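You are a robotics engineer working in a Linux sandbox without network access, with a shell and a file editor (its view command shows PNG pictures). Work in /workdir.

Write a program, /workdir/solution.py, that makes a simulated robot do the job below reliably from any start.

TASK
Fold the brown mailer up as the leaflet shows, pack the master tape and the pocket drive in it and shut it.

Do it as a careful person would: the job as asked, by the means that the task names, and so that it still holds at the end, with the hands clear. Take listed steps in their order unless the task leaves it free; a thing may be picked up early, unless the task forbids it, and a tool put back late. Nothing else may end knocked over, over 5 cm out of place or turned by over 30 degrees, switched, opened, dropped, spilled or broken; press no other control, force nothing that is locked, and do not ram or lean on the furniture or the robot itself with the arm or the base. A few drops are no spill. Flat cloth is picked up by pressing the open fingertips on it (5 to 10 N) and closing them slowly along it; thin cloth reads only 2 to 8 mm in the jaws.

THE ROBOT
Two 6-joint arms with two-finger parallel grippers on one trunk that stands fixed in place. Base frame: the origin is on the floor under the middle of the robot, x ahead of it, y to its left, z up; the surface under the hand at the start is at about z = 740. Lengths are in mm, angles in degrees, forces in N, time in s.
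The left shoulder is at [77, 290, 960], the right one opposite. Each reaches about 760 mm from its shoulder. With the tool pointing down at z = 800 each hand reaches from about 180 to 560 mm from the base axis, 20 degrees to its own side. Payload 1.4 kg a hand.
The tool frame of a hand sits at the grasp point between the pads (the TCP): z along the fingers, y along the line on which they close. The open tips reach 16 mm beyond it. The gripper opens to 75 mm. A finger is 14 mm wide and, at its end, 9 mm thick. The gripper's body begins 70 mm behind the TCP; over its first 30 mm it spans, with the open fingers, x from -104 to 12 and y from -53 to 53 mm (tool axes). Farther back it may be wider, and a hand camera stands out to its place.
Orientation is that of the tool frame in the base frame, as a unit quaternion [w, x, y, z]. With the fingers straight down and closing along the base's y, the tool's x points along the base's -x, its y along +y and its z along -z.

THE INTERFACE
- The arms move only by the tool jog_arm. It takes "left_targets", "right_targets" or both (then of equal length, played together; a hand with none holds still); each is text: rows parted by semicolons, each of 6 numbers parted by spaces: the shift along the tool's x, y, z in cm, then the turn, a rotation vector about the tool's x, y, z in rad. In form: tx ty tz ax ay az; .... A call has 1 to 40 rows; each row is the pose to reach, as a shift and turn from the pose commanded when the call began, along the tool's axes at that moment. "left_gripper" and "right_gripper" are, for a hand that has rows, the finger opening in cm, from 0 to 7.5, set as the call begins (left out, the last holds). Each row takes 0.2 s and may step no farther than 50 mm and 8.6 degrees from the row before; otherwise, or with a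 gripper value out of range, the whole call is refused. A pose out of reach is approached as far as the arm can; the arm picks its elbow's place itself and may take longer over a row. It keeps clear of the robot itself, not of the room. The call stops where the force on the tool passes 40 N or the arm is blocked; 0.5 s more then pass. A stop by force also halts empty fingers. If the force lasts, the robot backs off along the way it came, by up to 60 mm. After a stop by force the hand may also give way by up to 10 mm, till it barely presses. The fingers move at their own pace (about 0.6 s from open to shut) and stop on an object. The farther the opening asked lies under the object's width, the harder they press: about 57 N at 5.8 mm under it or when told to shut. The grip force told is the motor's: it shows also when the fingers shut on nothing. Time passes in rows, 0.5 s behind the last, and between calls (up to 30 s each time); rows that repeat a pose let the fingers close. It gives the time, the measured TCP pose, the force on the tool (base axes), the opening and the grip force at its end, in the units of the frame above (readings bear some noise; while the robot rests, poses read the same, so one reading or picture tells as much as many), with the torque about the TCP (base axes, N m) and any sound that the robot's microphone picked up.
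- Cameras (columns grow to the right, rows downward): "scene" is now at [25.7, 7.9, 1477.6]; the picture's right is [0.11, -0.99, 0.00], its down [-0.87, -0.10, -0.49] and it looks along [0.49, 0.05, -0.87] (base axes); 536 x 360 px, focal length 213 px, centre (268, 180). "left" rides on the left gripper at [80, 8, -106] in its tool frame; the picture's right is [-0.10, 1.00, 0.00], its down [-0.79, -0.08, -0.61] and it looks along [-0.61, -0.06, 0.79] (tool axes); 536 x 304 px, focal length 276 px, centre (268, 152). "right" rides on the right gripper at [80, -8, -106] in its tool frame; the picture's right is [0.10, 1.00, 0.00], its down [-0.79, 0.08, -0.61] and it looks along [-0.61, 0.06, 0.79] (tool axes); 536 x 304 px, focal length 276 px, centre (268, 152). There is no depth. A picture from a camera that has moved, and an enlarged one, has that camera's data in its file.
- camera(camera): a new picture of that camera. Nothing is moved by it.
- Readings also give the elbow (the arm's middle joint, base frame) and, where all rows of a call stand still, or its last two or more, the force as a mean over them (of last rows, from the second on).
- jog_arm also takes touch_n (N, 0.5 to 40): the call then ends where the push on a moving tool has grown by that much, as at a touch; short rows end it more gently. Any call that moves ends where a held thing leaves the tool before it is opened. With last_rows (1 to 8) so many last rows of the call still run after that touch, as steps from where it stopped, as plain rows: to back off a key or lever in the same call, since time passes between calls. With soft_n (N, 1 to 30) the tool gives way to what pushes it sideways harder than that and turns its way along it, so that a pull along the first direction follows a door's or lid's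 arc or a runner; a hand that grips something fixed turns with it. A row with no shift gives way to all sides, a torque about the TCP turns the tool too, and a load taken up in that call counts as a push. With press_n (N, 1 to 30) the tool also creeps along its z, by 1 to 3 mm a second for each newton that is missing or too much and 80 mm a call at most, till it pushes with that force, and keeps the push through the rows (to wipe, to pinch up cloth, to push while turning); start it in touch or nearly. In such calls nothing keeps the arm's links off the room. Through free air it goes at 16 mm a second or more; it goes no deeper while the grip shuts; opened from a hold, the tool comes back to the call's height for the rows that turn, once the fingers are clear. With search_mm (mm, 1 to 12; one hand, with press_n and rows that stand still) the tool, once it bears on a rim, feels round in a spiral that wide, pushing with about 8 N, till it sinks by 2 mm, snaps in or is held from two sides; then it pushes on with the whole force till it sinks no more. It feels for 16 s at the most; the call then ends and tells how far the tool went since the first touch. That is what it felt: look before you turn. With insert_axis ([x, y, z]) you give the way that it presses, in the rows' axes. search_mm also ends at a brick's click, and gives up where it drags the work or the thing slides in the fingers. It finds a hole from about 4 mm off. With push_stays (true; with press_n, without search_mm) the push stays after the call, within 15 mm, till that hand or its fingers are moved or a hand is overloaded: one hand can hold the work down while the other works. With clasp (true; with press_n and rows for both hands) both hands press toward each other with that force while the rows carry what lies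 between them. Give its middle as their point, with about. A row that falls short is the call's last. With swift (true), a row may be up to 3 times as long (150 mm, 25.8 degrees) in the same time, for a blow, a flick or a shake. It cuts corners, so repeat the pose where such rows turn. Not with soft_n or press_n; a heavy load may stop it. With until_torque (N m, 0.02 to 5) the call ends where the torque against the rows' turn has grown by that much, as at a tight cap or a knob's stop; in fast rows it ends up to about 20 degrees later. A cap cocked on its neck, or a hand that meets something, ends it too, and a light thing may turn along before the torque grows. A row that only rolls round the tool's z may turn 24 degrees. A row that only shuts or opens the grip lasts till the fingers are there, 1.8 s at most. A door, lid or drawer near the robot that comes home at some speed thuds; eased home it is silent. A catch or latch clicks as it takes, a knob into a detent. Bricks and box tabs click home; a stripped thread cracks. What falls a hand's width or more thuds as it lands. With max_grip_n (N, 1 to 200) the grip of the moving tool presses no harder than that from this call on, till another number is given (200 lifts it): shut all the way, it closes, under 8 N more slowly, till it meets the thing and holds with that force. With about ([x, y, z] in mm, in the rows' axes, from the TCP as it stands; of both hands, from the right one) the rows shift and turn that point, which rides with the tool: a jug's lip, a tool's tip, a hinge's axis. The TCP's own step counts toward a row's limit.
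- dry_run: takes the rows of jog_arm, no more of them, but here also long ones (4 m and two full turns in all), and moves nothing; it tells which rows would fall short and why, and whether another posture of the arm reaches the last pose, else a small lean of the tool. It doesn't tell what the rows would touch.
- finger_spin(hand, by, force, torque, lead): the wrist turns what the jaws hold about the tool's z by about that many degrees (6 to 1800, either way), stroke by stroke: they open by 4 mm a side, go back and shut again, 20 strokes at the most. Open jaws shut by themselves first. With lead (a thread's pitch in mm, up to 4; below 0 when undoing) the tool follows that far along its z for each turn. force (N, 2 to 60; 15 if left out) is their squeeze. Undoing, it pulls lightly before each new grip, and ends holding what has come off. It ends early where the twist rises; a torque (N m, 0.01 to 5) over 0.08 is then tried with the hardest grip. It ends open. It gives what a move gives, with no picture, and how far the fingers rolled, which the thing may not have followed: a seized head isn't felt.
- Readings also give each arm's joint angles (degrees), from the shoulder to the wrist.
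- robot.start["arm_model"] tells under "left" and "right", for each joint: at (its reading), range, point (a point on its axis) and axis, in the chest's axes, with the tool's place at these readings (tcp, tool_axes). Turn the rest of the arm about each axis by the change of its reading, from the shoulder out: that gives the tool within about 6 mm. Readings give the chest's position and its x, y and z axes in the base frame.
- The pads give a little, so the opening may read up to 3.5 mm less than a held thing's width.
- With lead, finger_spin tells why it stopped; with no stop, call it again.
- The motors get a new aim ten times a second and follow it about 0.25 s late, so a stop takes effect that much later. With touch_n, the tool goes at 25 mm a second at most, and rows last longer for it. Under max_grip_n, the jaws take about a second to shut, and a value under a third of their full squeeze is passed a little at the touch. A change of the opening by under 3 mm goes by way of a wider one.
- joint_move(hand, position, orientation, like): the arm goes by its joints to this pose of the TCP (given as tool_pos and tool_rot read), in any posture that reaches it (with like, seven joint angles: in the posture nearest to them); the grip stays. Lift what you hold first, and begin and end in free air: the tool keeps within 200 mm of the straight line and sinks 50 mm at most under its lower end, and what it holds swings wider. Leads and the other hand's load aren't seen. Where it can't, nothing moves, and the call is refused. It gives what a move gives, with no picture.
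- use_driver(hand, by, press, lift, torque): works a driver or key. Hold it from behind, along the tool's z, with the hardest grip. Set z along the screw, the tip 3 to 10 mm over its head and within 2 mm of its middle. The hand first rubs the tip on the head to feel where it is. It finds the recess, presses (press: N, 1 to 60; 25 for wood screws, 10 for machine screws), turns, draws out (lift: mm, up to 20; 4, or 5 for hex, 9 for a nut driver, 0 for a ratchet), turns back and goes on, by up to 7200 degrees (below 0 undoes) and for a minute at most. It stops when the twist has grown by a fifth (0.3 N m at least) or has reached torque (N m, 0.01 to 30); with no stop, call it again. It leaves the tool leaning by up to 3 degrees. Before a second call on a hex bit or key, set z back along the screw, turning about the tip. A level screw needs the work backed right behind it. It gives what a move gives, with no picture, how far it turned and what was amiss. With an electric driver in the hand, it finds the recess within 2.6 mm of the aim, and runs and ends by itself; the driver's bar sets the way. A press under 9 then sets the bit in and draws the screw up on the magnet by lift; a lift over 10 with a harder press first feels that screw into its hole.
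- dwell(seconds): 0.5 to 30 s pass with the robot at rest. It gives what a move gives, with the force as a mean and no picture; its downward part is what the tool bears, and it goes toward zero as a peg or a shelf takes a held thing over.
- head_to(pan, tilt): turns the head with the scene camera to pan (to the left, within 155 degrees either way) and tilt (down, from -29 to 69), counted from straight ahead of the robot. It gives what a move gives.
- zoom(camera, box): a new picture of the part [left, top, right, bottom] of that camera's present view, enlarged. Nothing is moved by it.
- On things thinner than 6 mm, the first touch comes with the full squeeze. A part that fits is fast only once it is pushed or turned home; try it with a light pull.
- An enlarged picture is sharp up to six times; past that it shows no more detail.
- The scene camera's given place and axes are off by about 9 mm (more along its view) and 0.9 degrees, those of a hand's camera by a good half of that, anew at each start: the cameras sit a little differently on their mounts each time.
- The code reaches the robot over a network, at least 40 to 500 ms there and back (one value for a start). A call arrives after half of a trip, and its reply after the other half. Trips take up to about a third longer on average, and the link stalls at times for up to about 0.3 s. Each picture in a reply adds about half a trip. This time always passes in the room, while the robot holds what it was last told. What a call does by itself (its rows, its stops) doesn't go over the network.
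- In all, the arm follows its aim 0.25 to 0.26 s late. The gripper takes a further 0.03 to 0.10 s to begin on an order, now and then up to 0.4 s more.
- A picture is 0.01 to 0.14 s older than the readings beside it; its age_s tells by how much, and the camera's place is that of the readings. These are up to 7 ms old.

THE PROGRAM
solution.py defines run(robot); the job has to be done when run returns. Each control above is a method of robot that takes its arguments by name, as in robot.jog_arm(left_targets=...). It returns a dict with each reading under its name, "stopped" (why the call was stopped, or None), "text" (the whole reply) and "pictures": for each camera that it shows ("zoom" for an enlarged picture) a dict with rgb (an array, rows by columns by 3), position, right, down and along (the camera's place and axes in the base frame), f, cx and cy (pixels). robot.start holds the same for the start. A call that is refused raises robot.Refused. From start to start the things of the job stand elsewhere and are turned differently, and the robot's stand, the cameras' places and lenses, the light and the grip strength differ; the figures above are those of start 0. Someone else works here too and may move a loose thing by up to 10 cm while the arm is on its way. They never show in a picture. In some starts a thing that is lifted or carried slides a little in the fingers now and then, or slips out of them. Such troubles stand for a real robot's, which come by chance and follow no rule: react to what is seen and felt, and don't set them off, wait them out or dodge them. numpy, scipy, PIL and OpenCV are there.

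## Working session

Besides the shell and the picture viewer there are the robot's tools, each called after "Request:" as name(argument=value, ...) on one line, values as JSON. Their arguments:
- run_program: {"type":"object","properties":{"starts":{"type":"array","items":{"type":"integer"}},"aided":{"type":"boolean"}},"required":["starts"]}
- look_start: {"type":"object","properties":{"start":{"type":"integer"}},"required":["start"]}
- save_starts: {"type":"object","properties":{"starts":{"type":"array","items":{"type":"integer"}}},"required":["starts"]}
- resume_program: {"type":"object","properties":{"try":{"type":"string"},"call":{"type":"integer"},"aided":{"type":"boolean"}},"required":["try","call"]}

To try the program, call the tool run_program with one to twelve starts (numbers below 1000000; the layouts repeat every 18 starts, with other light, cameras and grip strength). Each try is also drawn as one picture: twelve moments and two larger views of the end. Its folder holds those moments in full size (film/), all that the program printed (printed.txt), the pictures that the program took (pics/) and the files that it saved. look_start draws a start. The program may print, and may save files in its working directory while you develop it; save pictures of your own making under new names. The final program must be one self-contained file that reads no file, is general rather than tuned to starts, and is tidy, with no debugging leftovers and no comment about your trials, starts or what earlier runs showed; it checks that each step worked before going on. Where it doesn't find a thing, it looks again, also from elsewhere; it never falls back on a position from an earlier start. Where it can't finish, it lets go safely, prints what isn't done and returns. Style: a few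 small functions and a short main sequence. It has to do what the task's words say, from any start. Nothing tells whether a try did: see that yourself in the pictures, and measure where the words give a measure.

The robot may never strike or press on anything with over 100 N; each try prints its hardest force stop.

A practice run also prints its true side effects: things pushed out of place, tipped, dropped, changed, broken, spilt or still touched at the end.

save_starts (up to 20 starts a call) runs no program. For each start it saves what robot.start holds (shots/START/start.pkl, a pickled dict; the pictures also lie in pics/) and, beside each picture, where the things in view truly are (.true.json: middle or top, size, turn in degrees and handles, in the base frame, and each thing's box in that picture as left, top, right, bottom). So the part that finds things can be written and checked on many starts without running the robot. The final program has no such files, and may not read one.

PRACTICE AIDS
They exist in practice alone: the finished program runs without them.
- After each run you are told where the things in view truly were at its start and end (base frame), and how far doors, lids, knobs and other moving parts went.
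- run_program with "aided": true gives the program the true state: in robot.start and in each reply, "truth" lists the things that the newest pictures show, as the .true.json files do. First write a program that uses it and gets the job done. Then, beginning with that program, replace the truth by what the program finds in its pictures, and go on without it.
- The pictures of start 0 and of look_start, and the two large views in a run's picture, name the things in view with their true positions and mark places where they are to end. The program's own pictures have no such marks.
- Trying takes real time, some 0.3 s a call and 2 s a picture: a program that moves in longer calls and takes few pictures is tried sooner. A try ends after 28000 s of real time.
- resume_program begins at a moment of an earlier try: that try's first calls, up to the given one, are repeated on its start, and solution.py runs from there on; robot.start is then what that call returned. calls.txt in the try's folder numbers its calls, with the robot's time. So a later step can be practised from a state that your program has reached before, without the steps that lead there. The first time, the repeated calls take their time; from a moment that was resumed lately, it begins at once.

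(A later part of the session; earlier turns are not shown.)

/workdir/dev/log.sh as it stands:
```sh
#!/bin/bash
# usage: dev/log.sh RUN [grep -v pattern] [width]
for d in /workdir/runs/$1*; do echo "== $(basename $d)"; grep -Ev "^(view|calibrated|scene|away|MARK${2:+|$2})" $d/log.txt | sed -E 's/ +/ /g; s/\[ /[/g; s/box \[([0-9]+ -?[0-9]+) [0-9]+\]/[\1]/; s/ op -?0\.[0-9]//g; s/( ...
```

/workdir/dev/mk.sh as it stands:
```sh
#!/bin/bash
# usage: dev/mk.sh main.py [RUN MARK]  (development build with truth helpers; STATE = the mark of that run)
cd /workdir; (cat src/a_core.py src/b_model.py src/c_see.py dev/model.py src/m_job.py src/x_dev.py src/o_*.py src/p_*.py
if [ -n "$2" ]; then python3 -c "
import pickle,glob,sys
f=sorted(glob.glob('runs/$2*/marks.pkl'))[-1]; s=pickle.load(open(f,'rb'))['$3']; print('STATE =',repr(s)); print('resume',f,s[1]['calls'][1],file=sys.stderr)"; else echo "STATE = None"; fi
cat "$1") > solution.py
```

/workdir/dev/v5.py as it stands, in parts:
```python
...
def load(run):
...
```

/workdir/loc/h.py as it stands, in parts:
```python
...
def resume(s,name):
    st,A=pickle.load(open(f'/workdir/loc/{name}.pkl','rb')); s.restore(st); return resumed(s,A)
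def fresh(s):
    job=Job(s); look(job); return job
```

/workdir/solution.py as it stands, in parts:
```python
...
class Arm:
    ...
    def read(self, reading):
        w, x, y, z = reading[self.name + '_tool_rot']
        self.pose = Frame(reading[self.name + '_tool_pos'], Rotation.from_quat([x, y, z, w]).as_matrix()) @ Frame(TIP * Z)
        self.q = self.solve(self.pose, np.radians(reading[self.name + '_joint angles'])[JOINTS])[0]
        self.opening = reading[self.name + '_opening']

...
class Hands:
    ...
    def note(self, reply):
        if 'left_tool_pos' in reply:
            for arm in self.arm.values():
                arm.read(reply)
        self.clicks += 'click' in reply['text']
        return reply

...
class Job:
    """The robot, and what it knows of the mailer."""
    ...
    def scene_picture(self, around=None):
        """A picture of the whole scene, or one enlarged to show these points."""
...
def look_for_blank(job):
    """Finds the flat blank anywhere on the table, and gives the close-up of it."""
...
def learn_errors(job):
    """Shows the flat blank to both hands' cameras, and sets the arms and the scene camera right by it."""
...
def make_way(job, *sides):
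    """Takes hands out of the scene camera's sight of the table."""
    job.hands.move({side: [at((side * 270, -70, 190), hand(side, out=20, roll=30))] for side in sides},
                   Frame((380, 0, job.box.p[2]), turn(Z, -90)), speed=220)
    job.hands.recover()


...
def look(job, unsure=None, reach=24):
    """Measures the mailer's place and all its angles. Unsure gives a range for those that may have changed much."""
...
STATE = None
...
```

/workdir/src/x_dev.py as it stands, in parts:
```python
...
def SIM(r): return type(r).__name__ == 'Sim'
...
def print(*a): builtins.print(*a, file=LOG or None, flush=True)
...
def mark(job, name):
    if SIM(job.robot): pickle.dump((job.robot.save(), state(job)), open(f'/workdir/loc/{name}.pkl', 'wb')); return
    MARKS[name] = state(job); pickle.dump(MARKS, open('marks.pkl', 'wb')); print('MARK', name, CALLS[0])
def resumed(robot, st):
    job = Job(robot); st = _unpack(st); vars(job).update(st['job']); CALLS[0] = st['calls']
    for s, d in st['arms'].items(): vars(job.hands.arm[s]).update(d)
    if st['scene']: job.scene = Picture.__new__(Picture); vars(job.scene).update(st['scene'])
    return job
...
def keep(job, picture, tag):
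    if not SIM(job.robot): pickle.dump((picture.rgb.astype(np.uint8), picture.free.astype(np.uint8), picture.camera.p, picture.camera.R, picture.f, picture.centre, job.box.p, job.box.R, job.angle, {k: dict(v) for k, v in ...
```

Request:
run_program(starts=[12,9,10], aided=true)

```text
start 12: the program crashed; ended at 0 s after 0 calls; force stops 0; side effects: none; picture: runs/039_start12/film.png
truly, at the start (base frame, mm): brown mailer middle [378.0, 2.0, 741.0], turned -80.0 degrees; master tape middle [363.0, -278.0, 748.0], turned -73.0 degrees; brown mailer inside top [382.0, 3.0, 743.0], turned -80.0 degrees; pocket drive middle [552.0, -222.0, 748.0], turned 9.0 degrees; brown mailer left outer wall middle [358.0, 114.0, 741.0], turned to -0.0 degrees (shut 90.0, open 0.0); brown mailer left front ear middle [280.0, 89.0, 741.0], turned to -0.0 degrees (shut 90.0, open 0.0); brown mailer left wall top middle [352.0, 148.0, 741.0], turned to -0.0 degrees (shut 90.0, open 0.0); brown mailer left inner wall middle [346.0, 180.0, 741.0], turned to -0.0 degrees (shut 90.0, open 0.0); brown mailer front wall middle [298.0, -12.0, 741.0], turned to 0.0 degrees (shut 90.0, open 0.0); brown mailer left back ear middle [439.0, 117.0, 741.0], turned to 0.0 degrees (shut 90.0, open 0.0); brown mailer back wall middle [459.0, 17.0, 741.0], turned to -0.0 degrees (shut 90.0, open 0.0); brown mailer right inner wall middle [410.0, -176.0, 741.0], turned to -0.0 degrees (shut 90.0, open 0.0); brown mailer right front ear middle [317.0, -113.0, 741.0], turned to -0.0 degrees (shut 90.0, open 0.0); brown mailer right wall top middle [404.0, -143.0, 741.0], turned to -0.0 degrees (shut 90.0, open 0.0); brown mailer right outer wall middle [398.0, -110.0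, 741.0], turned to -0.0 degrees (shut 90.0, open 0.0); brown mailer left lid wing middle [521.0, 124.0, 741.0], turned to 0.0 degrees (shut 90.0, open 0.0)
truly, at the end (base frame, mm): brown mailer middle [378.0, 2.0, 741.0], turned -80.0 degrees; master tape middle [363.0, -278.0, 748.0], turned -73.0 degrees; brown mailer inside top [382.0, 3.0, 743.0], turned -80.0 degrees; pocket drive middle [552.0, -222.0, 748.0], turned 9.0 degrees; brown mailer left outer wall middle [358.0, 114.0, 741.0], turned to -0.0 degrees (shut 90.0, open 0.0); brown mailer left front ear middle [280.0, 89.0, 741.0], turned to -0.0 degrees (shut 90.0, open 0.0); brown mailer left wall top middle [352.0, 148.0, 741.0], turned to -0.0 degrees (shut 90.0, open 0.0); brown mailer left inner wall middle [346.0, 180.0, 741.0], turned to -0.0 degrees (shut 90.0, open 0.0); brown mailer front wall middle [298.0, -12.0, 741.0], turned to 0.0 degrees (shut 90.0, open 0.0); brown mailer left back ear middle [439.0, 117.0, 741.0], turned to 0.0 degrees (shut 90.0, open 0.0); brown mailer back wall middle [459.0, 17.0, 741.0], turned to -0.0 degrees (shut 90.0, open 0.0); brown mailer right inner wall middle [410.0, -176.0, 741.0], turned to -0.0 degrees (shut 90.0, open 0.0); brown mailer right front ear middle [317.0, -113.0, 741.0], turned to -0.0 degrees (shut 90.0, open 0.0); brown mailer right wall top middle [404.0, -143.0, 741.0], turned to -0.0 degrees (shut 90.0, open 0.0); brown mailer right outer wall middle [398.0, -110.0, 741.0], turned to -0.0 degrees (shut 90.0, open 0.0); brown mailer left lid wing middle [521.0, 124.0, 741.0], turned to 0.0 degrees (shut 90.0, open 0.0)
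truly, parts that move: brown mailer left outer wall turns from 90 (shut) to 0 (open) degrees: -0 at the start, -0 to -0 on the way, -0 at the end; brown mailer left front ear turns from 90 (shut) to 0 (open) degrees: -0 at the start, -0 to -0 on the way, -0 at the end; brown mailer left wall top turns from 90 (shut) to 0 (open) degrees: -0 at the start, -0 to -0 on the way, -0 at the end; brown mailer left inner wall turns from 90 (shut) to 0 (open) degrees: -0 at the start, -0 to -0 on the way, -0 at the end; brown mailer front wall turns from 90 (shut) to 0 (open) degrees: 0 at the start, 0 to 0 on the way, 0 at the end; brown mailer left back ear turns from 90 (shut) to 0 (open) degrees: 0 at the start, 0 to 0 on the way, 0 at the end; brown mailer back wall turns from 90 (shut) to 0 (open) degrees: -0 at the start, -0 to -0 on the way, -0 at the end; brown mailer right inner wall turns from 90 (shut) to 0 (open) degrees: -0 at the start, -0 to -0 on the way, -0 at the end
Traceback (most recent call last):
  File "solution.py", line 1170, in run
    job = start_up(robot); job.items = {}
          ^^^^^^^^
NameError: name 'start_up' is not defined

start 9: the program crashed; ended at 0 s after 0 calls; force stops 0; side effects: none; picture: runs/039_start9/film.png
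truly, at the start (base frame, mm): brown mailer middle [417.0, 43.0, 742.0], turned -104.0 degrees; master tape middle [460.0, -287.0, 748.0], turned -110.0 degrees; brown mailer inside top [421.0, 42.0, 743.0], turned -104.0 degrees; pocket drive middle [560.0, -127.0, 750.0], turned 159.0 degrees; brown mailer right inner wall middle [373.0, -133.0, 742.0], turned to -0.0 degrees (shut 90.0, open 0.0); brown mailer right wall top middle [381.0, -101.0, 742.0], turned to -0.0 degrees (shut 90.0, open 0.0); green synth lead middle [378.0, 512.0, 743.0]; brown mailer right outer wall middle [389.0, -68.0, 742.0], turned to -0.0 degrees (shut 90.0, open 0.0); brown mailer right front ear middle [314.0, -37.0, 742.0], turned to -0.0 degrees (shut 90.0, open 0.0); brown mailer right back ear middle [470.0, -76.0, 742.0], turned to -0.0 degrees (shut 90.0, open 0.0); red synth lead middle [378.0, 601.0, 743.0]; green plug middle [473.0, 491.0, 746.0], turned -90.0 degrees; green plug middle [473.0, 533.0, 746.0], turned -90.0 degrees; red plug middle [473.0, 580.0, 746.0], turned -90.0 degrees; brown mailer right lid wing middle [552.0, -89.0, 741.0], turned to -0.0 degrees (shut 90.0, open 0.0); red plug middle [473.0, 622.0, 746.0], turned -90.0 degrees
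truly, at the end (base frame, mm): brown mailer middle [417.0, 43.0, 742.0], turned -104.0 degrees; master tape middle [460.0, -287.0, 748.0], turned -110.0 degrees; brown mailer inside top [421.0, 42.0, 743.0], turned -104.0 degrees; pocket drive middle [560.0, -127.0, 750.0], turned 159.0 degrees; brown mailer right inner wall middle [373.0, -133.0, 742.0], turned to -0.0 degrees (shut 90.0, open 0.0); brown mailer right wall top middle [381.0, -101.0, 742.0], turned to -0.0 degrees (shut 90.0, open 0.0); green synth lead middle [378.0, 512.0, 743.0]; brown mailer right outer wall middle [389.0, -68.0, 742.0], turned to -0.0 degrees (shut 90.0, open 0.0); brown mailer right front ear middle [314.0, -37.0, 742.0], turned to -0.0 degrees (shut 90.0, open 0.0); brown mailer right back ear middle [470.0, -76.0, 742.0], turned to -0.0 degrees (shut 90.0, open 0.0); red synth lead middle [378.0, 601.0, 743.0]; green plug middle [473.0, 491.0, 746.0], turned -90.0 degrees; green plug middle [473.0, 533.0, 746.0], turned -90.0 degrees; red plug middle [473.0, 580.0, 746.0], turned -90.0 degrees; brown mailer right lid wing middle [552.0, -89.0, 741.0], turned to -0.0 degrees (shut 90.0, open 0.0); red plug middle [473.0, 622.0, 746.0], turned -90.0 degrees
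truly, parts that move: brown mailer right inner wall turns from 90 (shut) to 0 (open) degrees: -0 at the start, -0 to -0 on the way, -0 at the end; brown mailer right wall top turns from 90 (shut) to 0 (open) degrees: -0 at the start, -0 to -0 on the way, -0 at the end; brown mailer right outer wall turns from 90 (shut) to 0 (open) degrees: -0 at the start, -0 to -0 on the way, -0 at the end; brown mailer right front ear turns from 90 (shut) to 0 (open) degrees: -0 at the start, -0 to -0 on the way, -0 at the end; brown mailer right back ear turns from 90 (shut) to 0 (open) degrees: -0 at the start, -0 to -0 on the way, -0 at the end; brown mailer right lid wing turns from 90 (shut) to 0 (open) degrees: -0 at the start, -0 to -0 on the way, -0 at the end
Traceback (most recent call last):
  File "solution.py", line 1170, in run
    job = start_up(robot); job.items = {}
          ^^^^^^^^
NameError: name 'start_up' is not defined

start 10: the program crashed; ended at 0 s after 0 calls; force stops 0; side effects: none; picture: runs/039_start10/film.png
truly, at the start (base frame, mm): brown mailer middle [430.0, 68.0, 742.0], turned -70.0 degrees; master tape middle [344.0, -147.0, 748.0], turned 101.0 degrees; brown mailer inside top [434.0, 69.0, 743.0], turned -70.0 degrees; pocket drive middle [567.0, -172.0, 748.0], turned -165.0 degrees; brown mailer right front ear middle [389.0, -56.0, 742.0], turned to -0.0 degrees (shut 90.0, open 0.0); green synth lead middle [378.0, 462.0, 743.0]; brown mailer front wall middle [353.0, 40.0, 742.0], turned to -0.0 degrees (shut 90.0, open 0.0); red synth lead middle [378.0, 551.0, 743.0]; brown mailer right wall top middle [480.0, -71.0, 742.0], turned to -0.0 degrees (shut 90.0, open 0.0); brown mailer right outer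 wall middle [469.0, -40.0, 742.0], turned to -0.0 degrees (shut 90.0, open 0.0); brown mailer right inner wall middle [491.0, -102.0, 742.0], turned to -0.0 degrees (shut 90.0, open 0.0); green plug middle [473.0, 441.0, 746.0], turned -90.0 degrees; green plug middle [473.0, 483.0, 746.0], turned -90.0 degrees; red plug middle [473.0, 530.0, 746.0], turned -90.0 degrees; brown mailer left inner wall middle [369.0, 238.0, 742.0], turned to -0.0 degrees (shut 90.0, open 0.0); red plug middle [473.0, 572.0, 746.0], turned -90.0 degrees
truly, at the end (base frame, mm): brown mailer middle [430.0, 68.0, 742.0], turned -70.0 degrees; master tape middle [344.0, -147.0, 748.0], turned 101.0 degrees; brown mailer inside top [434.0, 69.0, 743.0], turned -70.0 degrees; pocket drive middle [567.0, -172.0, 748.0], turned -165.0 degrees; brown mailer right front ear middle [389.0, -56.0, 742.0], turned to -0.0 degrees (shut 90.0, open 0.0); green synth lead middle [378.0, 462.0, 743.0]; brown mailer front wall middle [353.0, 40.0, 742.0], turned to -0.0 degrees (shut 90.0, open 0.0); red synth lead middle [378.0, 551.0, 743.0]; brown mailer right wall top middle [480.0, -71.0, 742.0], turned to -0.0 degrees (shut 90.0, open 0.0); brown mailer right outer wall middle [469.0, -40.0, 742.0], turned to -0.0 degrees (shut 90.0, open 0.0); brown mailer right inner wall middle [491.0, -102.0, 742.0], turned to -0.0 degrees (shut 90.0, open 0.0); green plug middle [473.0, 441.0, 746.0], turned -90.0 degrees; green plug middle [473.0, 483.0, 746.0], turned -90.0 degrees; red plug middle [473.0, 530.0, 746.0], turned -90.0 degrees; brown mailer left inner wall middle [369.0, 238.0, 742.0], turned to -0.0 degrees (shut 90.0, open 0.0); red plug middle [473.0, 572.0, 746.0], turned -90.0 degrees
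truly, parts that move: brown mailer right front ear turns from 90 (shut) to 0 (open) degrees: -0 at the start, -0 to -0 on the way, -0 at the end; brown mailer front wall turns from 90 (shut) to 0 (open) degrees: -0 at the start, -0 to -0 on the way, -0 at the end; brown mailer right wall top turns from 90 (shut) to 0 (open) degrees: -0 at the start, -0 to -0 on the way, -0 at the end; brown mailer right outer wall turns from 90 (shut) to 0 (open) degrees: -0 at the start, -0 to -0 on the way, -0 at the end; brown mailer right inner wall turns from 90 (shut) to 0 (open) degrees: -0 at the start, -0 to -0 on the way, -0 at the end; brown mailer left inner wall turns from 90 (shut) to 0 (open) degrees: -0 at the start, -0 to -0 on the way, -0 at the end
Traceback (most recent call last):
  File "solution.py", line 1170, in run
    job = start_up(robot); job.items = {}
          ^^^^^^^^
NameError: name 'start_up' is not defined
```

```bash
cd /workdir; cat >> src/x_dev.py <<'EOF'
def start_up(robot):
    if STATE: return resumed(robot, STATE)
    if SIM(robot): return resume(robot, os.environ['M']) if 'M' in os.environ else fresh(robot)
    job = Job(robot)
    job.hands.note(robot.head_to(pan=0, tilt=62))
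    make_way(job, 1, -1)
    look_for_blank(job)
    learn_errors(job)
    look(job); mark(job, 'cal'); keep(job, job.scene_picture(), 'scene')
    return job
EOF
cat > dev/names.py <<'EOF'
import dis,builtins,sys,types
src=open('/workdir/solution.py').read(); code=compile(src,'solution.py','exec'); g={}; exec(code,g); bad=set()
def walk(c):
    for i in dis.get_instructions(c):
        if i.opname=='LOAD_GLOBAL' and i.argval not in g and not hasattr(builtins,i.argval): bad.add((c.co_name,i.argval))
    for k in c.co_consts:
        if isinstance(k,types.CodeType): walk(k)
walk(code); bad={b for b in bad if b[0]!='start_up'}; print('undefined:',bad or 'none')
EOF
echo 'python3 dev/names.py' >> dev/mk.sh; dev/mk.sh dev/m10.py
```

```text
undefined: none
```

Request:
run_program(starts=[12,9,10], aided=true)

```text
start 12: the program ran to its end; ended at 507 s after 224 calls; force stops 0; side effects: mailer right dust is still touched; mailer right side is still touched; mailer right roll is still touched; mailer right inner is still touched; picture: runs/040_start12/film.png
truly, at the start (base frame, mm): brown mailer middle [378.0, 2.0, 741.0], turned -80.0 degrees; master tape middle [363.0, -278.0, 748.0], turned -73.0 degrees; brown mailer inside top [382.0, 3.0, 743.0], turned -80.0 degrees; pocket drive middle [552.0, -222.0, 748.0], turned 9.0 degrees; brown mailer left outer wall middle [358.0, 114.0, 741.0], turned to -0.0 degrees (shut 90.0, open 0.0); brown mailer left front ear middle [280.0, 89.0, 741.0], turned to -0.0 degrees (shut 90.0, open 0.0); brown mailer left wall top middle [352.0, 148.0, 741.0], turned to -0.0 degrees (shut 90.0, open 0.0); brown mailer left inner wall middle [346.0, 180.0, 741.0], turned to -0.0 degrees (shut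 90.0, open 0.0); brown mailer front wall middle [298.0, -12.0, 741.0], turned to 0.0 degrees (shut 90.0, open 0.0); brown mailer left back ear middle [439.0, 117.0, 741.0], turned to 0.0 degrees (shut 90.0, open 0.0); brown mailer back wall middle [459.0, 17.0, 741.0], turned to -0.0 degrees (shut 90.0, open 0.0); brown mailer right inner wall middle [410.0, -176.0, 741.0], turned to -0.0 degrees (shut 90.0, open 0.0); brown mailer right front ear middle [317.0, -113.0, 741.0], turned to -0.0 degrees (shut 90.0, open 0.0); brown mailer right wall top middle [404.0, -143.0, 741.0], turned to -0.0 degrees (shut 90.0, open 0.0); brown mailer right outer wall middle [398.0, -110.0, 741.0], turned to -0.0 degrees (shut 90.0, open 0.0); brown mailer left lid wing middle [521.0, 124.0, 741.0], turned to 0.0 degrees (shut 90.0, open 0.0)
truly, at the end (base frame, mm): brown mailer middle [255.0, -95.0, 685.0], turned 68.0 degrees; master tape middle [347.0, -408.0, 748.0], turned -73.0 degrees; brown mailer inside top [254.0, -91.0, 685.0], turned 68.0 degrees; pocket drive middle [473.0, -405.0, 748.0], turned 8.0 degrees; brown mailer right inner wall middle [224.0, -73.0, 821.0], turned to 111.4 degrees (shut 90.0, open 0.0); brown mailer right outer wall middle [255.0, -78.0, 798.0], turned to 11.5 degrees (shut 90.0, open 0.0); brown mailer right front ear middle [226.0, -114.0, 774.0], turned to 81.0 degrees (shut 90.0, open 0.0); brown mailer right wall top middle [251.0, -73.0, 831.0], turned to -4.0 degrees (shut 90.0, open 0.0); brown mailer right back ear middle [227.0, -34.0, 764.0], turned to 76.4 degrees (shut 90.0, open 0.0); brown mailer front wall middle [222.0, -149.0, 695.0], turned to 81.5 degrees (shut 90.0, open 0.0); brown mailer back wall middle [232.0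, -28.0, 677.0], turned to 60.5 degrees (shut 90.0, open 0.0); brown mailer right lid wing middle [171.0, 31.0, 767.0], turned to -1.0 degrees (shut 90.0, open 0.0); brown mailer lid middle [166.0, 17.0, 674.0], turned to -1.5 degrees (shut 90.0, open 0.0); brown mailer left front ear middle [216.0, -138.0, 614.0], turned to 91.8 degrees (shut 90.0, open 0.0); brown mailer left back ear middle [217.0, -59.0, 597.0], turned to 77.7 degrees (shut 90.0, open 0.0); brown mailer left outer wall middle [248.0, -112.0, 573.0], turned to 0.2 degrees (shut 90.0, open 0.0)
truly, parts that move: brown mailer left outer wall turns from 90 (shut) to 0 (open) degrees: -0 at the start, -0 to 2.8 on the way, 0.2 at the end; brown mailer left front ear turns from 90 (shut) to 0 (open) degrees: -0 at the start, -5.1 to 164.9 on the way, 91.8 at the end; brown mailer left wall top turns from 90 (shut) to 0 (open) degrees: -0 at the start, -0 to 1.1 on the way, 1.1 at the end; brown mailer left inner wall turns from 90 (shut) to 0 (open) degrees: -0 at the start, -0 to 0.8 on the way, 0.8 at the end; brown mailer front wall turns from 90 (shut) to 0 (open) degrees: 0 at the start, 0 to 138.5 on the way, 81.5 at the end; brown mailer left back ear turns from 90 (shut) to 0 (open) degrees: 0 at the start, -1.5 to 138.9 on the way, 77.7 at the end; brown mailer back wall turns from 90 (shut) to 0 (open) degrees: -0 at the start, -0 to 77.9 on the way, 60.5 at the end; brown mailer right inner wall turns from 90 (shut) to 0 (open) degrees: -0 at the start, -0.1 to 124.2 on the way, 111.4 at the end

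start 9: the program crashed; ended at 107 s after 54 calls; force stops 0; side effects: mailer right side is still touched; mailer left side is still touched; picture: runs/040_start9/film.png
truly, at the start (base frame, mm): brown mailer middle [417.0, 43.0, 742.0], turned -104.0 degrees; master tape middle [460.0, -287.0, 748.0], turned -110.0 degrees; brown mailer inside top [421.0, 42.0, 743.0], turned -104.0 degrees; pocket drive middle [560.0, -127.0, 750.0], turned 159.0 degrees; brown mailer right inner wall middle [373.0, -133.0, 742.0], turned to -0.0 degrees (shut 90.0, open 0.0); brown mailer right wall top middle [381.0, -101.0, 742.0], turned to -0.0 degrees (shut 90.0, open 0.0); green synth lead middle [378.0, 512.0, 743.0]; brown mailer right outer wall middle [389.0, -68.0, 742.0], turned to -0.0 degrees (shut 90.0, open 0.0); brown mailer right front ear middle [314.0, -37.0, 742.0], turned to -0.0 degrees (shut 90.0, open 0.0); brown mailer right back ear middle [470.0, -76.0, 742.0], turned to -0.0 degrees (shut 90.0, open 0.0); red synth lead middle [378.0, 601.0, 743.0]; green plug middle [473.0, 491.0, 746.0], turned -90.0 degrees; green plug middle [473.0, 533.0, 746.0], turned -90.0 degrees; red plug middle [473.0, 580.0, 746.0], turned -90.0 degrees; brown mailer right lid wing middle [552.0, -89.0, 741.0], turned to -0.0 degrees (shut 90.0, open 0.0); red plug middle [473.0, 622.0, 746.0], turned -90.0 degrees
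truly, at the end (base frame, mm): brown mailer middle [384.0, 22.0, 742.0], turned -67.0 degrees; master tape middle [357.0, -390.0, 748.0], turned -109.0 degrees; brown mailer inside top [388.0, 24.0, 743.0], turned -67.0 degrees; pocket drive middle [485.0, -390.0, 748.0], turned 161.0 degrees; brown mailer right wall top middle [443.0, -114.0, 742.0], turned to 0.5 degrees (shut 90.0, open 0.0); brown mailer right outer wall middle [429.0, -83.0, 741.0], turned to -0.0 degrees (shut 90.0, open 0.0); brown mailer left wall top middle [326.0, 158.0, 742.0], turned to 0.6 degrees (shut 90.0, open 0.0); brown mailer left outer wall middle [339.0, 127.0, 741.0], turned to -0.0 degrees (shut 90.0, open 0.0); brown mailer right inner wall middle [456.0, -144.0, 742.0], turned to 0.0 degrees (shut 90.0, open 0.0); brown mailer left inner wall middle [313.0, 188.0, 742.0], turned to 0.0 degrees (shut 90.0, open 0.0); brown mailer left front ear middle [270.0, 84.0, 742.0], turned to 0.1 degrees (shut 90.0, open 0.0); brown mailer right front ear middle [351.0, -104.0, 742.0], turned to 0.1 degrees (shut 90.0, open 0.0); brown mailer right back ear middle [499.0, -40.0, 742.0], turned to 0.1 degrees (shut 90.0, open 0.0); brown mailer left back ear middle [418.0, 148.0, 742.0], turned to 0.0 degrees (shut 90.0, open 0.0); brown mailer front wall middle [309.0, -10.0, 742.0], turned to 0.1 degrees (shut 90.0, open 0.0); brown mailer back wall middle [460.0, 55.0, 742.0], turned to -0.0 degrees (shut 90.0, open 0.0)
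truly, parts that move: brown mailer right inner wall turns from 90 (shut) to 0 (open) degrees: -0 at the start, -0 to -0 on the way, 0 at the end; brown mailer right wall top turns from 90 (shut) to 0 (open) degrees: -0 at the start, -0 to 0.5 on the way, 0.5 at the end; brown mailer right outer wall turns from 90 (shut) to 0 (open) degrees: -0 at the start, -0 to -0 on the way, -0 at the end; brown mailer right front ear turns from 90 (shut) to 0 (open) degrees: -0 at the start, -0 to 0.1 on the way, 0.1 at the end; brown mailer right back ear turns from 90 (shut) to 0 (open) degrees: -0 at the start, -0 to 0.1 on the way, 0.1 at the end; brown mailer right lid wing turns from 90 (shut) to 0 (open) degrees: -0 at the start, -0.5 to -0 on the way, -0.3 at the end; brown mailer left front ear turns from 90 (shut) to 0 (open) degrees: 0 at the start, 0 to 0.1 on the way, 0.1 at the end; brown mailer left inner wall turns from 90 (shut) to 0 (open) degrees: -0 at the start, -0 to -0 on the way, 0 at the end
Traceback (most recent call last):
  File "solution.py", line 1186, in run
    if job.angle['front wall'] < 5: place_blank(job, (390, 40), -47)
                                    ~~~~~~~~~~~^^^^^^^^^^^^^^^^^^^^^
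  File "solution.py", line 937, in place_blank
    drag(job, placed(job, MIDDLE, where, job.box.yaw + np.clip(twist, -48, 48)))
    ~~~~^^^^^^^^^^^^^^^^^^^^^^^^^^^^^^^^^^^^^^^^^^^^^^^^^^^^^^^^^^^^^^^^^^^^^^^^
  File "solution.py", line 925, in drag
    slide(job, NAME, goal, 6, 1.1)
    ~~~~~^^^^^^^^^^^^^^^^^^^^^^^^^
  File "solution.py", line 906, in slide
    job.hands.move(ways, speed=90)
    ~~~~~~~~~~~~~~^^^^^^^^^^^^^^^^
  File "solution.py", line 234, in move
    raise Failed('a move was cut short')
<run_path>.Failed: a move was cut short

start 10: the program crashed; ended at 486 s after 184 calls; force stops 0; side effects: none; picture: runs/040_start10/film.png
truly, at the start (base frame, mm): brown mailer middle [430.0, 68.0, 742.0], turned -70.0 degrees; master tape middle [344.0, -147.0, 748.0], turned 101.0 degrees; brown mailer inside top [434.0, 69.0, 743.0], turned -70.0 degrees; pocket drive middle [567.0, -172.0, 748.0], turned -165.0 degrees; brown mailer right front ear middle [389.0, -56.0, 742.0], turned to -0.0 degrees (shut 90.0, open 0.0); green synth lead middle [378.0, 462.0, 743.0]; brown mailer front wall middle [353.0, 40.0, 742.0], turned to -0.0 degrees (shut 90.0, open 0.0); red synth lead middle [378.0, 551.0, 743.0]; brown mailer right wall top middle [480.0, -71.0, 742.0], turned to -0.0 degrees (shut 90.0, open 0.0); brown mailer right outer wall middle [469.0, -40.0, 742.0], turned to -0.0 degrees (shut 90.0, open 0.0); brown mailer right inner wall middle [491.0, -102.0, 742.0], turned to -0.0 degrees (shut 90.0, open 0.0); green plug middle [473.0, 441.0, 746.0], turned -90.0 degrees; green plug middle [473.0, 483.0, 746.0], turned -90.0 degrees; red plug middle [473.0, 530.0, 746.0], turned -90.0 degrees; brown mailer left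 inner wall middle [369.0, 238.0, 742.0], turned to -0.0 degrees (shut 90.0, open 0.0); red plug middle [473.0, 572.0, 746.0], turned -90.0 degrees
truly, at the end (base frame, mm): brown mailer middle [365.0, 15.0, 742.0], turned -49.0 degrees; master tape middle [342.0, -407.0, 748.0], turned 101.0 degrees; brown mailer inside top [368.0, 18.0, 743.0], turned -49.0 degrees; pocket drive middle [471.0, -405.0, 748.0], turned -166.0 degrees; brown mailer left lid wing middle [352.0, 126.0, 852.0], turned to 23.5 degrees (shut 90.0, open 0.0); brown mailer left back ear middle [341.0, 130.0, 770.0], turned to -1.4 degrees (shut 90.0, open 0.0); brown mailer tuck flap middle [429.0, 71.0, 926.0], turned to 0.3 degrees (shut 90.0, open 0.0); brown mailer left inner wall middle [246.0, 151.0, 741.0], turned to 0.1 degrees (shut 90.0, open 0.0); brown mailer lid middle [419.0, 62.0, 851.0], turned to 1.4 degrees (shut 90.0, open 0.0); brown mailer left wall top middle [268.0, 126.0, 742.0], turned to -0.1 degrees (shut 90.0, open 0.0); brown mailer right front ear middle [391.0, -99.0, 770.0], turned to -0.9 degrees (shut 90.0, open 0.0); brown mailer left outer wall middle [290.0, 100.0, 742.0], turned to 0.0 degrees (shut 90.0, open 0.0); green synth lead middle [378.0, 462.0, 743.0]; brown mailer left front ear middle [255.0, 55.0, 770.0], turned to -0.9 degrees (shut 90.0, open 0.0); brown mailer back wall middle [408.0, 53.0, 772.0], turned to 78.8 degrees (shut 90.0, open 0.0); green plug middle [473.0, 441.0, 746.0], turned -90.0 degrees
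truly, parts that move: brown mailer right front ear turns from 90 (shut) to 0 (open) degrees: -0 at the start, -5.7 to -0 on the way, -0.9 at the end; brown mailer front wall turns from 90 (shut) to 0 (open) degrees: -0 at the start, -0 to 138.9 on the way, 81.1 at the end; brown mailer right wall top turns from 90 (shut) to 0 (open) degrees: -0 at the start, -0 to 0.5 on the way, 0.3 at the end; brown mailer right outer wall turns from 90 (shut) to 0 (open) degrees: -0 at the start, -0.1 to 0.3 on the way, -0.1 at the end; brown mailer right inner wall turns from 90 (shut) to 0 (open) degrees: -0 at the start, -0 to -0 on the way, -0 at the end; brown mailer left inner wall turns from 90 (shut) to 0 (open) degrees: -0 at the start, -0 to 0.2 on the way, 0.1 at the end; brown mailer left wall top turns from 90 (shut) to 0 (open) degrees: -0 at the start, -0.2 to -0 on the way, -0.1 at the end; brown mailer left outer wall turns from 90 (shut) to 0 (open) degrees: -0 at the start, -0 to 0.1 on the way, 0 at the end
Traceback (most recent call last):
  File "solution.py", line 1188, in run
    attempt(job, raise_back, {'back wall': (0, 100)}, lambda: job.angle['back wall'] > 76); mark(job, 'back')
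    ~~~~~~~^^^^^^^^^^^^^^^^^^^^^^^^^^^^^^^^^^^^^^^^^^^^^^^^^^^^^^^^^^^^^^^^^^^^^^^^^^^^^^^
  File "solution.py", line 996, in attempt
    raise Failed('the %s did not fold' % ' and the '.join(unsure))
<run_path>.Failed: the back wall did not fold
```

```bash
cd /workdir; dev/log.sh 040 'touch|lift|over|rest|ear |grip |roll|shut|dragged|carried' 170
```

```text
== 040_start10
 -1] rms 0.78
look #31 fit 0.80 box [426 68 740] -70 err [-3 0] -0 tilt 0 
item master tape [344.0, -147.0, 748] 101 0 False
slid master tape #37 t=83 [430 68] -70/0 R [414 -242 17] F [1 -0 -6]
item master tape [342.0, -407.0, 748] 101 0 False
item pocket drive [567.0, -172.0, 748] -165 0 False
slid pocket drive #46 t=101 [430 68] -70/0 R [457 -122 16] F [1 -1 -7]
item pocket drive [471.0, -405.0, 748] -166 0 False
look #51 fit 0.78 box [426 68 740] -70 err [-3 0] -0 tilt 0 
look #57 fit 0.86 box [361 16 740] -49 err [-3 0] -0 tilt 0 
look #68 fit 0.78 box [362 16 740] -49 err [-4 0] -0 tilt 0 fw=19(20)
look #78 fit 0.78 box [362 16 740] -49 err [-3 0] 0 tilt 0 fw=80(82)
look #82 fit 0.65 box [362 16 740] -49 err [-4 0] -0 tilt 0 fw=79(82)
look #89 fit 0.67 box [361 16 740] -49 err [-4 0] -0 tilt 0 fw=71(82)
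look #93 fit 0.73 box [362 16 740] -49 err [-3 0] 0 tilt 3 fw=71(82)
look #97 fit 0.68 box [362 16 740] -49 err [-3 0] -0 tilt 0 fw=71(81)
look #104 fit 0.63 box [362 16 740] -49 err [-3 0] -0 tilt 0 fw=71(81) bw=10(11)
look #115 fit 0.40 box [361 15 740] -48 err [-4 0] 0 tilt 0 fw=71(81) bw=42(77)
look #116 fit 0.37 box [361 16 740] -48 err [-4 1] 0 tilt 0 fw=71(81?) bw=28(77)
 TEXT#117 the right forearm leant on something, up to 5 N
look #120 fit 0.38 box [361 15 740] -48 err [-4 0] 0 tilt 0 fw=71(81) bw=40(64)
look #121 fit 0.38 box [361 17 740] -48 err [-4 2] 0 tilt 0 fw=71(81) bw=40(64)
look #132 fit 0.40 box [361 15 740] -48 err [-4 0] 0 tilt 0 fw=71(81) bw=35(78)
look #133 fit 0.37 box [361 16 740] -48 err [-4 1] 0 tilt 0 fw=71(81?) bw=34(78)
 TEXT#134 the right forearm leant on something, up to 6 N
look #137 fit 0.38 box [361 15 740] -48 err [-3 0] 0 tilt 0 fw=71(81) bw=16(64)
look #138 fit 0.38 box [362 16 740] -48 err [-2 1] 0 tilt 0 fw=71(81) bw=40(64)
look #149 fit 0.39 box [361 15 740] -48 err [-3 0] 0 tilt 0 fw=71(81) bw=36(79)
look #150 fit 0.37 box [361 15 740] -48 err [-3 0] 0 tilt 0 fw=71(81?) bw=34(79)
 TEXT#151 the right forearm leant on something, up to 7 N
look #154 fit 0.41 box [361 15 740] -48 err [-3 0] 0 tilt 0 fw=71(81) bw=40(64)
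look #155 fit 0.39 box [361 16 740] -48 err [-3 1 ] 0 tilt 0 fw=71(81) bw=16(64)
look #166 fit 0.40 box [361 15 740] -48 err [-3 0] 0 tilt 0 fw=71(81) bw=32(79)
look #167 fit 0.37 box [361 15 740] -48 err [-3 0] 0 tilt 0 fw=71(81?) bw=34(79)
 TEXT#168 the right forearm leant on something, up to 6 N
look #171 fit 0.40 box [361 15 740] -48 err [-3 0] 0 tilt 0 fw=71(81) bw=15(64)
look #172 fit 0.39 box [361 16 740] -48 err [-3 1 ] 0 tilt 0 fw=71(81) bw=40(64)
look #183 fit 0.40 box [361 15 740] -48 err [-3 0] 0 tilt 0 fw=71(81) bw=32(79)
look #184 fit 0.37 box [361 15 740] -48 err [-3 0] 0 tilt 0 fw=71(81?) bw=34(79)
== 040_start12
 -3 ] rms 0.66
look #31 fit 0.84 box [372 3 740] -79 err [-5 1] 0 tilt 0 
item master tape [363.0, -278.0, 748] -73 0 False
slid master tape #37 t=85 [378 2] -80/0 R [394 -106 17] F [1 -0 -6]
item master tape [347.0, -408.0, 748] -73 0 False
item pocket drive [552.0, -222.0, 748] 9 0 False
slid pocket drive #46 t=101 [378 2] -80/0 R [417 17 17] F [1 -1 -7]
item pocket drive [473.0, -405.0, 748] 8 0 False
look #51 fit 0.82 box [372 3 740] -79 err [-5 1] 0 tilt 0 
look #57 fit 0.90 box [367 11 740] -53 err [-6 0] -0 tilt 0 
look #63 fit 0.92 box [360 9 740] -49 err [-6 1] -0 tilt 0 
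look #74 fit 0.89 box [361 9 740] -48 err [-5 1] 0 tilt 0 fw=19(19)
look #84 fit 0.82 box [361 9 740] -48 err [-5 1] 0 tilt 0 fw=81(81)
look #88 fit 0.73 box [361 9 740] -48 err [-5 1] 0 tilt 0 fw=81(81)
look #95 fit 0.75 box [361 9 740] -48 err [-5 1] 0 tilt 0 fw=81(81)
look #99 fit 0.84 box [362 9 740] -48 err [-5 1] 0 tilt 3 fw=85(81)
look #103 fit 0.76 box [361 9 740] -49 err [-7 1] 0 tilt 0 fw=81(81)
look #110 fit 0.69 box [361 9 740] -48 err [-6 1] 0 tilt 0 fw=80(81) bw=10(11)
look #121 fit 0.49 box [361 9 740] -48 err [-5 1] 0 tilt 0 fw=78(79) bw=79(78)
look #131 fit 0.62 box [365 24 740] -90 err [-5 0] 0 tilt 0 fw=77(78?) bw=76(76?)
look #148 fit 0.57 box [372 28 740] -89 err [-5 1] 0 tilt 0 fw=76(77?) bw=67(66?) rfe=91(92) rbe=75(76?)
look #165 fit 0.56 box [384 23 740] -91 err [-6 1] -0 tilt 0 fw=73(74?) bw=69(69?) rfe=92(92) rbe=75(76?) lfe=94(95) lbe=102(78)
look #176 fit 0.57 box [386 22 740] -91 err [-5 0] 0 tilt 0 fw=73(74) bw=70(69) rfe=93(92) rbe=76(76) row=10(14) rwt=7(-0) lfe=94(95) lbe=102(78)
open #212 t=478 [394 7] -90/0 row=80 rwt=35 riw=82 fw=74 bw=68 R [76 -3 14] F [0 -0 -0] op 62.4
look #216 fit 0.07 box [403 38 740] -90 err [132 297] -61 tilt 51 fw=73(81) bw=70(67) rfe=93(81) rbe=76(76) row=96(24) rwt=24(25) riw=108(79) lfe=94(92) lbe=102(78)
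look #217 fit 0.13 box [310 10 740] -90 err [39 269] -61 tilt 51 fw=75(81) bw=70(67) rfe=94(81) rbe=76(76) row=80(24) rwt=20(25) riw=64(79) lfe=94(92) lbe=102(78)
 TEXT#221 right hand out of reach, approached as far as the arm can: row 3 (row 3: the arm would meet the robot's body; short by 4 mm and 1 degrees)
FAILED a move was cut short #221 t=503 [246 -76] 33/79 R [76 -76 10] F [0 0 0] op 57 L [-258 -2 189] F [0 0 0] op 29.6
 TEXT#224 right hand out of reach, approached as far as the arm can: row 4 (row 4: the arm would meet the robot's body; short by 11 mm and 0 degrees)
a move was cut short
== 040_start9
 -2] rms 0.61
look #31 fit 0.81 box [404 46 740] -104 err [-12 3] -0 tilt 0 
item master tape [460.0, -287.0, 748] -110 0 False
slid master tape #37 t=74 [417 43] -104/0 R [435 49 16] F [4 -0 -11]
item master tape [357.0, -390.0, 748] -109 0 False
item pocket drive [560.0, -127.0, 750] 159 5 False
slid pocket drive #46 t=91 [418 39] -105/0 R [405 172 15] F [4 1 -9]
item pocket drive [485.0, -390.0, 748] 161 0 False
look #51 fit 0.82 box [405 42 740] -105 err [-12 3] 0 tilt 0 
 TEXT#54 left hand out of reach, approached as far as the arm can: row 19 (row 19: the arm would meet the robot's body; short by 3 mm and 1 degrees)
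```

```bash
cd /workdir; dev/log.sh 040_start12 '' 170 | sed -n '/look #165/,/look #216/p'; ls runs/040_start12 | grep hand; cat dev/sheet.py
```

```text
look #165 fit 0.56 box [384 23 740] -91 err [-6 1] -0 tilt 0 fw=73(74?) bw=69(69?) rfe=92(92) rbe=75(76?) lfe=94(95) lbe=102(78)
touch #172 t=427 [392 22] -92/0 row=1 R [215 -28 -2] F [-5 0 -3] L [-40 -61 33] F [1 4 -13] op 2.5
lift #173 t=431 [392 22] -92/0 row=43 R [158 -27 99] F [-2 -0 -0] L [-40 -61 33] F [1 4 -13] op 2.5
look #176 fit 0.57 box [386 22 740] -91 err [-5 0] 0 tilt 0 fw=73(74) bw=70(69) rfe=93(92) rbe=76(76) row=10(14) rwt=7(-0) lfe=94(95) lbe=102(78)
roll 9 7 #178 t=440 [392 22] -92/0 row=14 rwt=-0 riw=-0 R [247 -19 4] F [-1 -0 0] op 61.6
roll 23 21 #179 t=442 [392 22] -92/0 row=28 rwt=6 riw=5 R [230 -17 43] F [-2 -0 0] op 61.6
roll 36 29 #180 t=444 [392 22] -92/0 row=41 rwt=12 riw=11 R [198 -11 70] F [-1 -0 0] op 61.6
roll 49 29 #181 t=445 [393 22] -92/0 row=55 rwt=12 riw=11 R [171 -7 84] F [-0 0 0] op 61.7
roll 63 29 #183 t=446 [393 22] -92/0 row=70 rwt=9 riw=8 R [146 -3 94] F [-0 0 0] op 61.8
roll 76 29 #184 t=448 [393 22] -92/0 row=86 rwt=5 riw=4 R [122 -2 98 ] F [-1 0 -0] op 61.8
roll 90 29 #186 t=450 [393 22] -92/0 row=93 rwt=11 riw=9 R [101 -1 94] F [-1 0 -1] op 61.8
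roll 90 44 #187 t=452 [393 22] -92/0 row=96 rwt=18 riw=13 R [89 -1 88 ] F [-2 0 -3 ] op 61.7
roll 90 59 #189 t=453 [393 22] -92/0 row=96 rwt=34 riw=13 R [80 -0 80] F [-1 0 -2] op 61.8
roll 90 75 #190 t=455 [393 22] -92/0 row=95 rwt=52 riw=13 R [74 -0 69] F [-0 0 -2] op 61.9
roll 90 90 #192 t=456 [393 22] -92/0 row=95 rwt=59 riw=24 R [74 0 61] F [-0 1 -4] op 61.9
roll 90 105 #193 t=457 [393 22] -92/0 row=94 rwt=62 riw=48 R [75 -0 50] F [0 0 -4 ] op 61.9
roll 90 121 #195 t=458 [393 22] -92/0 row=86 rwt=64 riw=58 R [70 0 43] F [1 0 -3] op 61.9
roll 90 136 #196 t=460 [393 22] -92/0 row=88 rwt=60 riw=84 R [79 -2 32] F [1 0 -2] op 62.3
roll 90 152 #198 t=461 [393 22] -92/0 row=89 rwt=58 riw=93 R [85 -0 30] F [2 0 -4] op 62.3
shut48 clicks 0 #203 t=468 [389 -5] -90/0 row=88 rwt=52 riw=90 fw=73 bw=68 R [88 -3 15] F [0 -0 -0] op 48.1
shut34 clicks 0 #205 t=470 [390 -1] -91/0 row=89 rwt=50 riw=106 fw=73 bw=68 R [89 -5 12] F [0 -0 -0] op 33.7
shut22 clicks 0 #207 t=472 [392 6] -91/1 row=90 rwt=50 riw=114 fw=74 bw=68 R [87 -3 13] F [0 -0 -0] op 23.8
shut14 clicks 0 #209 t=474 [391 11] -91/1 row=90 rwt=49 riw=122 fw=74 bw=68 R [84 -4 12] F [0 -0 -0] op 16.6
shut0 clicks 0 #211 t=476 [389 21] -91/0 row=90 rwt=56 riw=124 fw=74 bw=68 R [79 -5 12] F [0 -0 -0] op 8.3
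open #212 t=478 [394 7] -90/0 row=80 rwt=35 riw=82 fw=74 bw=68 R [76 -3 14] F [0 -0 -0] op 62.4
look #216 fit 0.07 box [403 38 740] -90 err [132 297] -61 tilt 51 fw=73(81) bw=70(67) rfe=93(81) rbe=76(76) row=96(24) rwt=24(25) riw=108(79) lfe=94(92) lbe=102(78)
hand183.pkl
hand186.pkl
hand189.pkl
hand192.pkl
hand195.pkl
hand198.pkl
hand203.pkl
hand205.pkl
hand207.pkl
hand209.pkl
hand211.pkl
hand213.pkl
import sys,glob
from PIL import Image,ImageDraw
def sheet(fs,out,cols=3,sc=1.0):
    ims=[Image.open(f).convert('RGB') for f in fs]
    w=int(max(i.width for i in ims)*sc);h=int(max(i.height for i in ims)*sc)
    W=Image.new('RGB',(w*cols,h*((len(ims)+cols-1)//cols)))
    for i,(im,f) in enumerate(zip(ims,fs)):
        im=im.resize((int(im.width*sc),int(im.height*sc)),Image.LANCZOS); ImageDraw.Draw(im).text((3,3),f.split('/')[-1],fill=(255,255,0))
        W.paste(im,((i%cols)*w,(i//cols)*h))
    W.save(out)
if __name__=='__main__':
    run=sorted(glob.glob(f'/workdir/runs/{sys.argv[1]}*'))[-1]
    pat=sys.argv[2] if len(sys.argv)>2 else ''
    fs=[f for f in sorted(glob.glob(run+'/pics/*.png')) if pat in f.split('/')[-1] and not f.split('/')[-1].startswith('000')]
    a=int(sys.argv[3]) if len(sys.argv)>3 else 0; b=int(sys.argv[4]) if len(sys.argv)>4 else 999
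    sheet(fs[a:b],'/workdir/pics/s.png',int(sys.argv[5]) if len(sys.argv)>5 else 3,float(sys.argv[6]) if len(sys.argv)>6 else 1); print(len(fs))
```

```bash
cd /workdir; cat > dev/pk.py <<'EOF'
import pickle,glob,sys,cv2,numpy as np
# usage: pk.py RUN pattern cols scale [first last]
fs=sorted(glob.glob(f'/workdir/runs/{sys.argv[1]}*/{sys.argv[2]}*.pkl')); cols=int(sys.argv[3]); k=float(sys.argv[4])
if len(sys.argv)>5: fs=[f for f in fs if int(sys.argv[5])<=int(f[-7:-4])<=int(sys.argv[6])]
ims=[]
for f in fs:
    d=pickle.load(open(f,'rb')); im=np.ascontiguousarray(d[0][...,::-1]); im=np.uint8(255*(im/255.)**.8); im=cv2.resize(im,None,fx=k,fy=k,interpolation=cv2.INTER_AREA)
    cv2.putText(im,f[-7:-4],(3,14),0,.5,(0,255,255)); ims.append(im)
H=max(i.shape[0] for i in ims); ims=[np.pad(i,((0,H-i.shape[0]),(0,0),(0,0))) for i in ims]; ims+=[ims[0]*0]*(-len(ims)%cols)
cv2.imwrite('/workdir/pics/s.png',np.vstack([np.hstack(ims[i:i+cols]) for i in range(0,len(ims),cols)]))
EOF
python3 dev/pk.py 040_start12 hand 3 1
```

```text
(no output)
```

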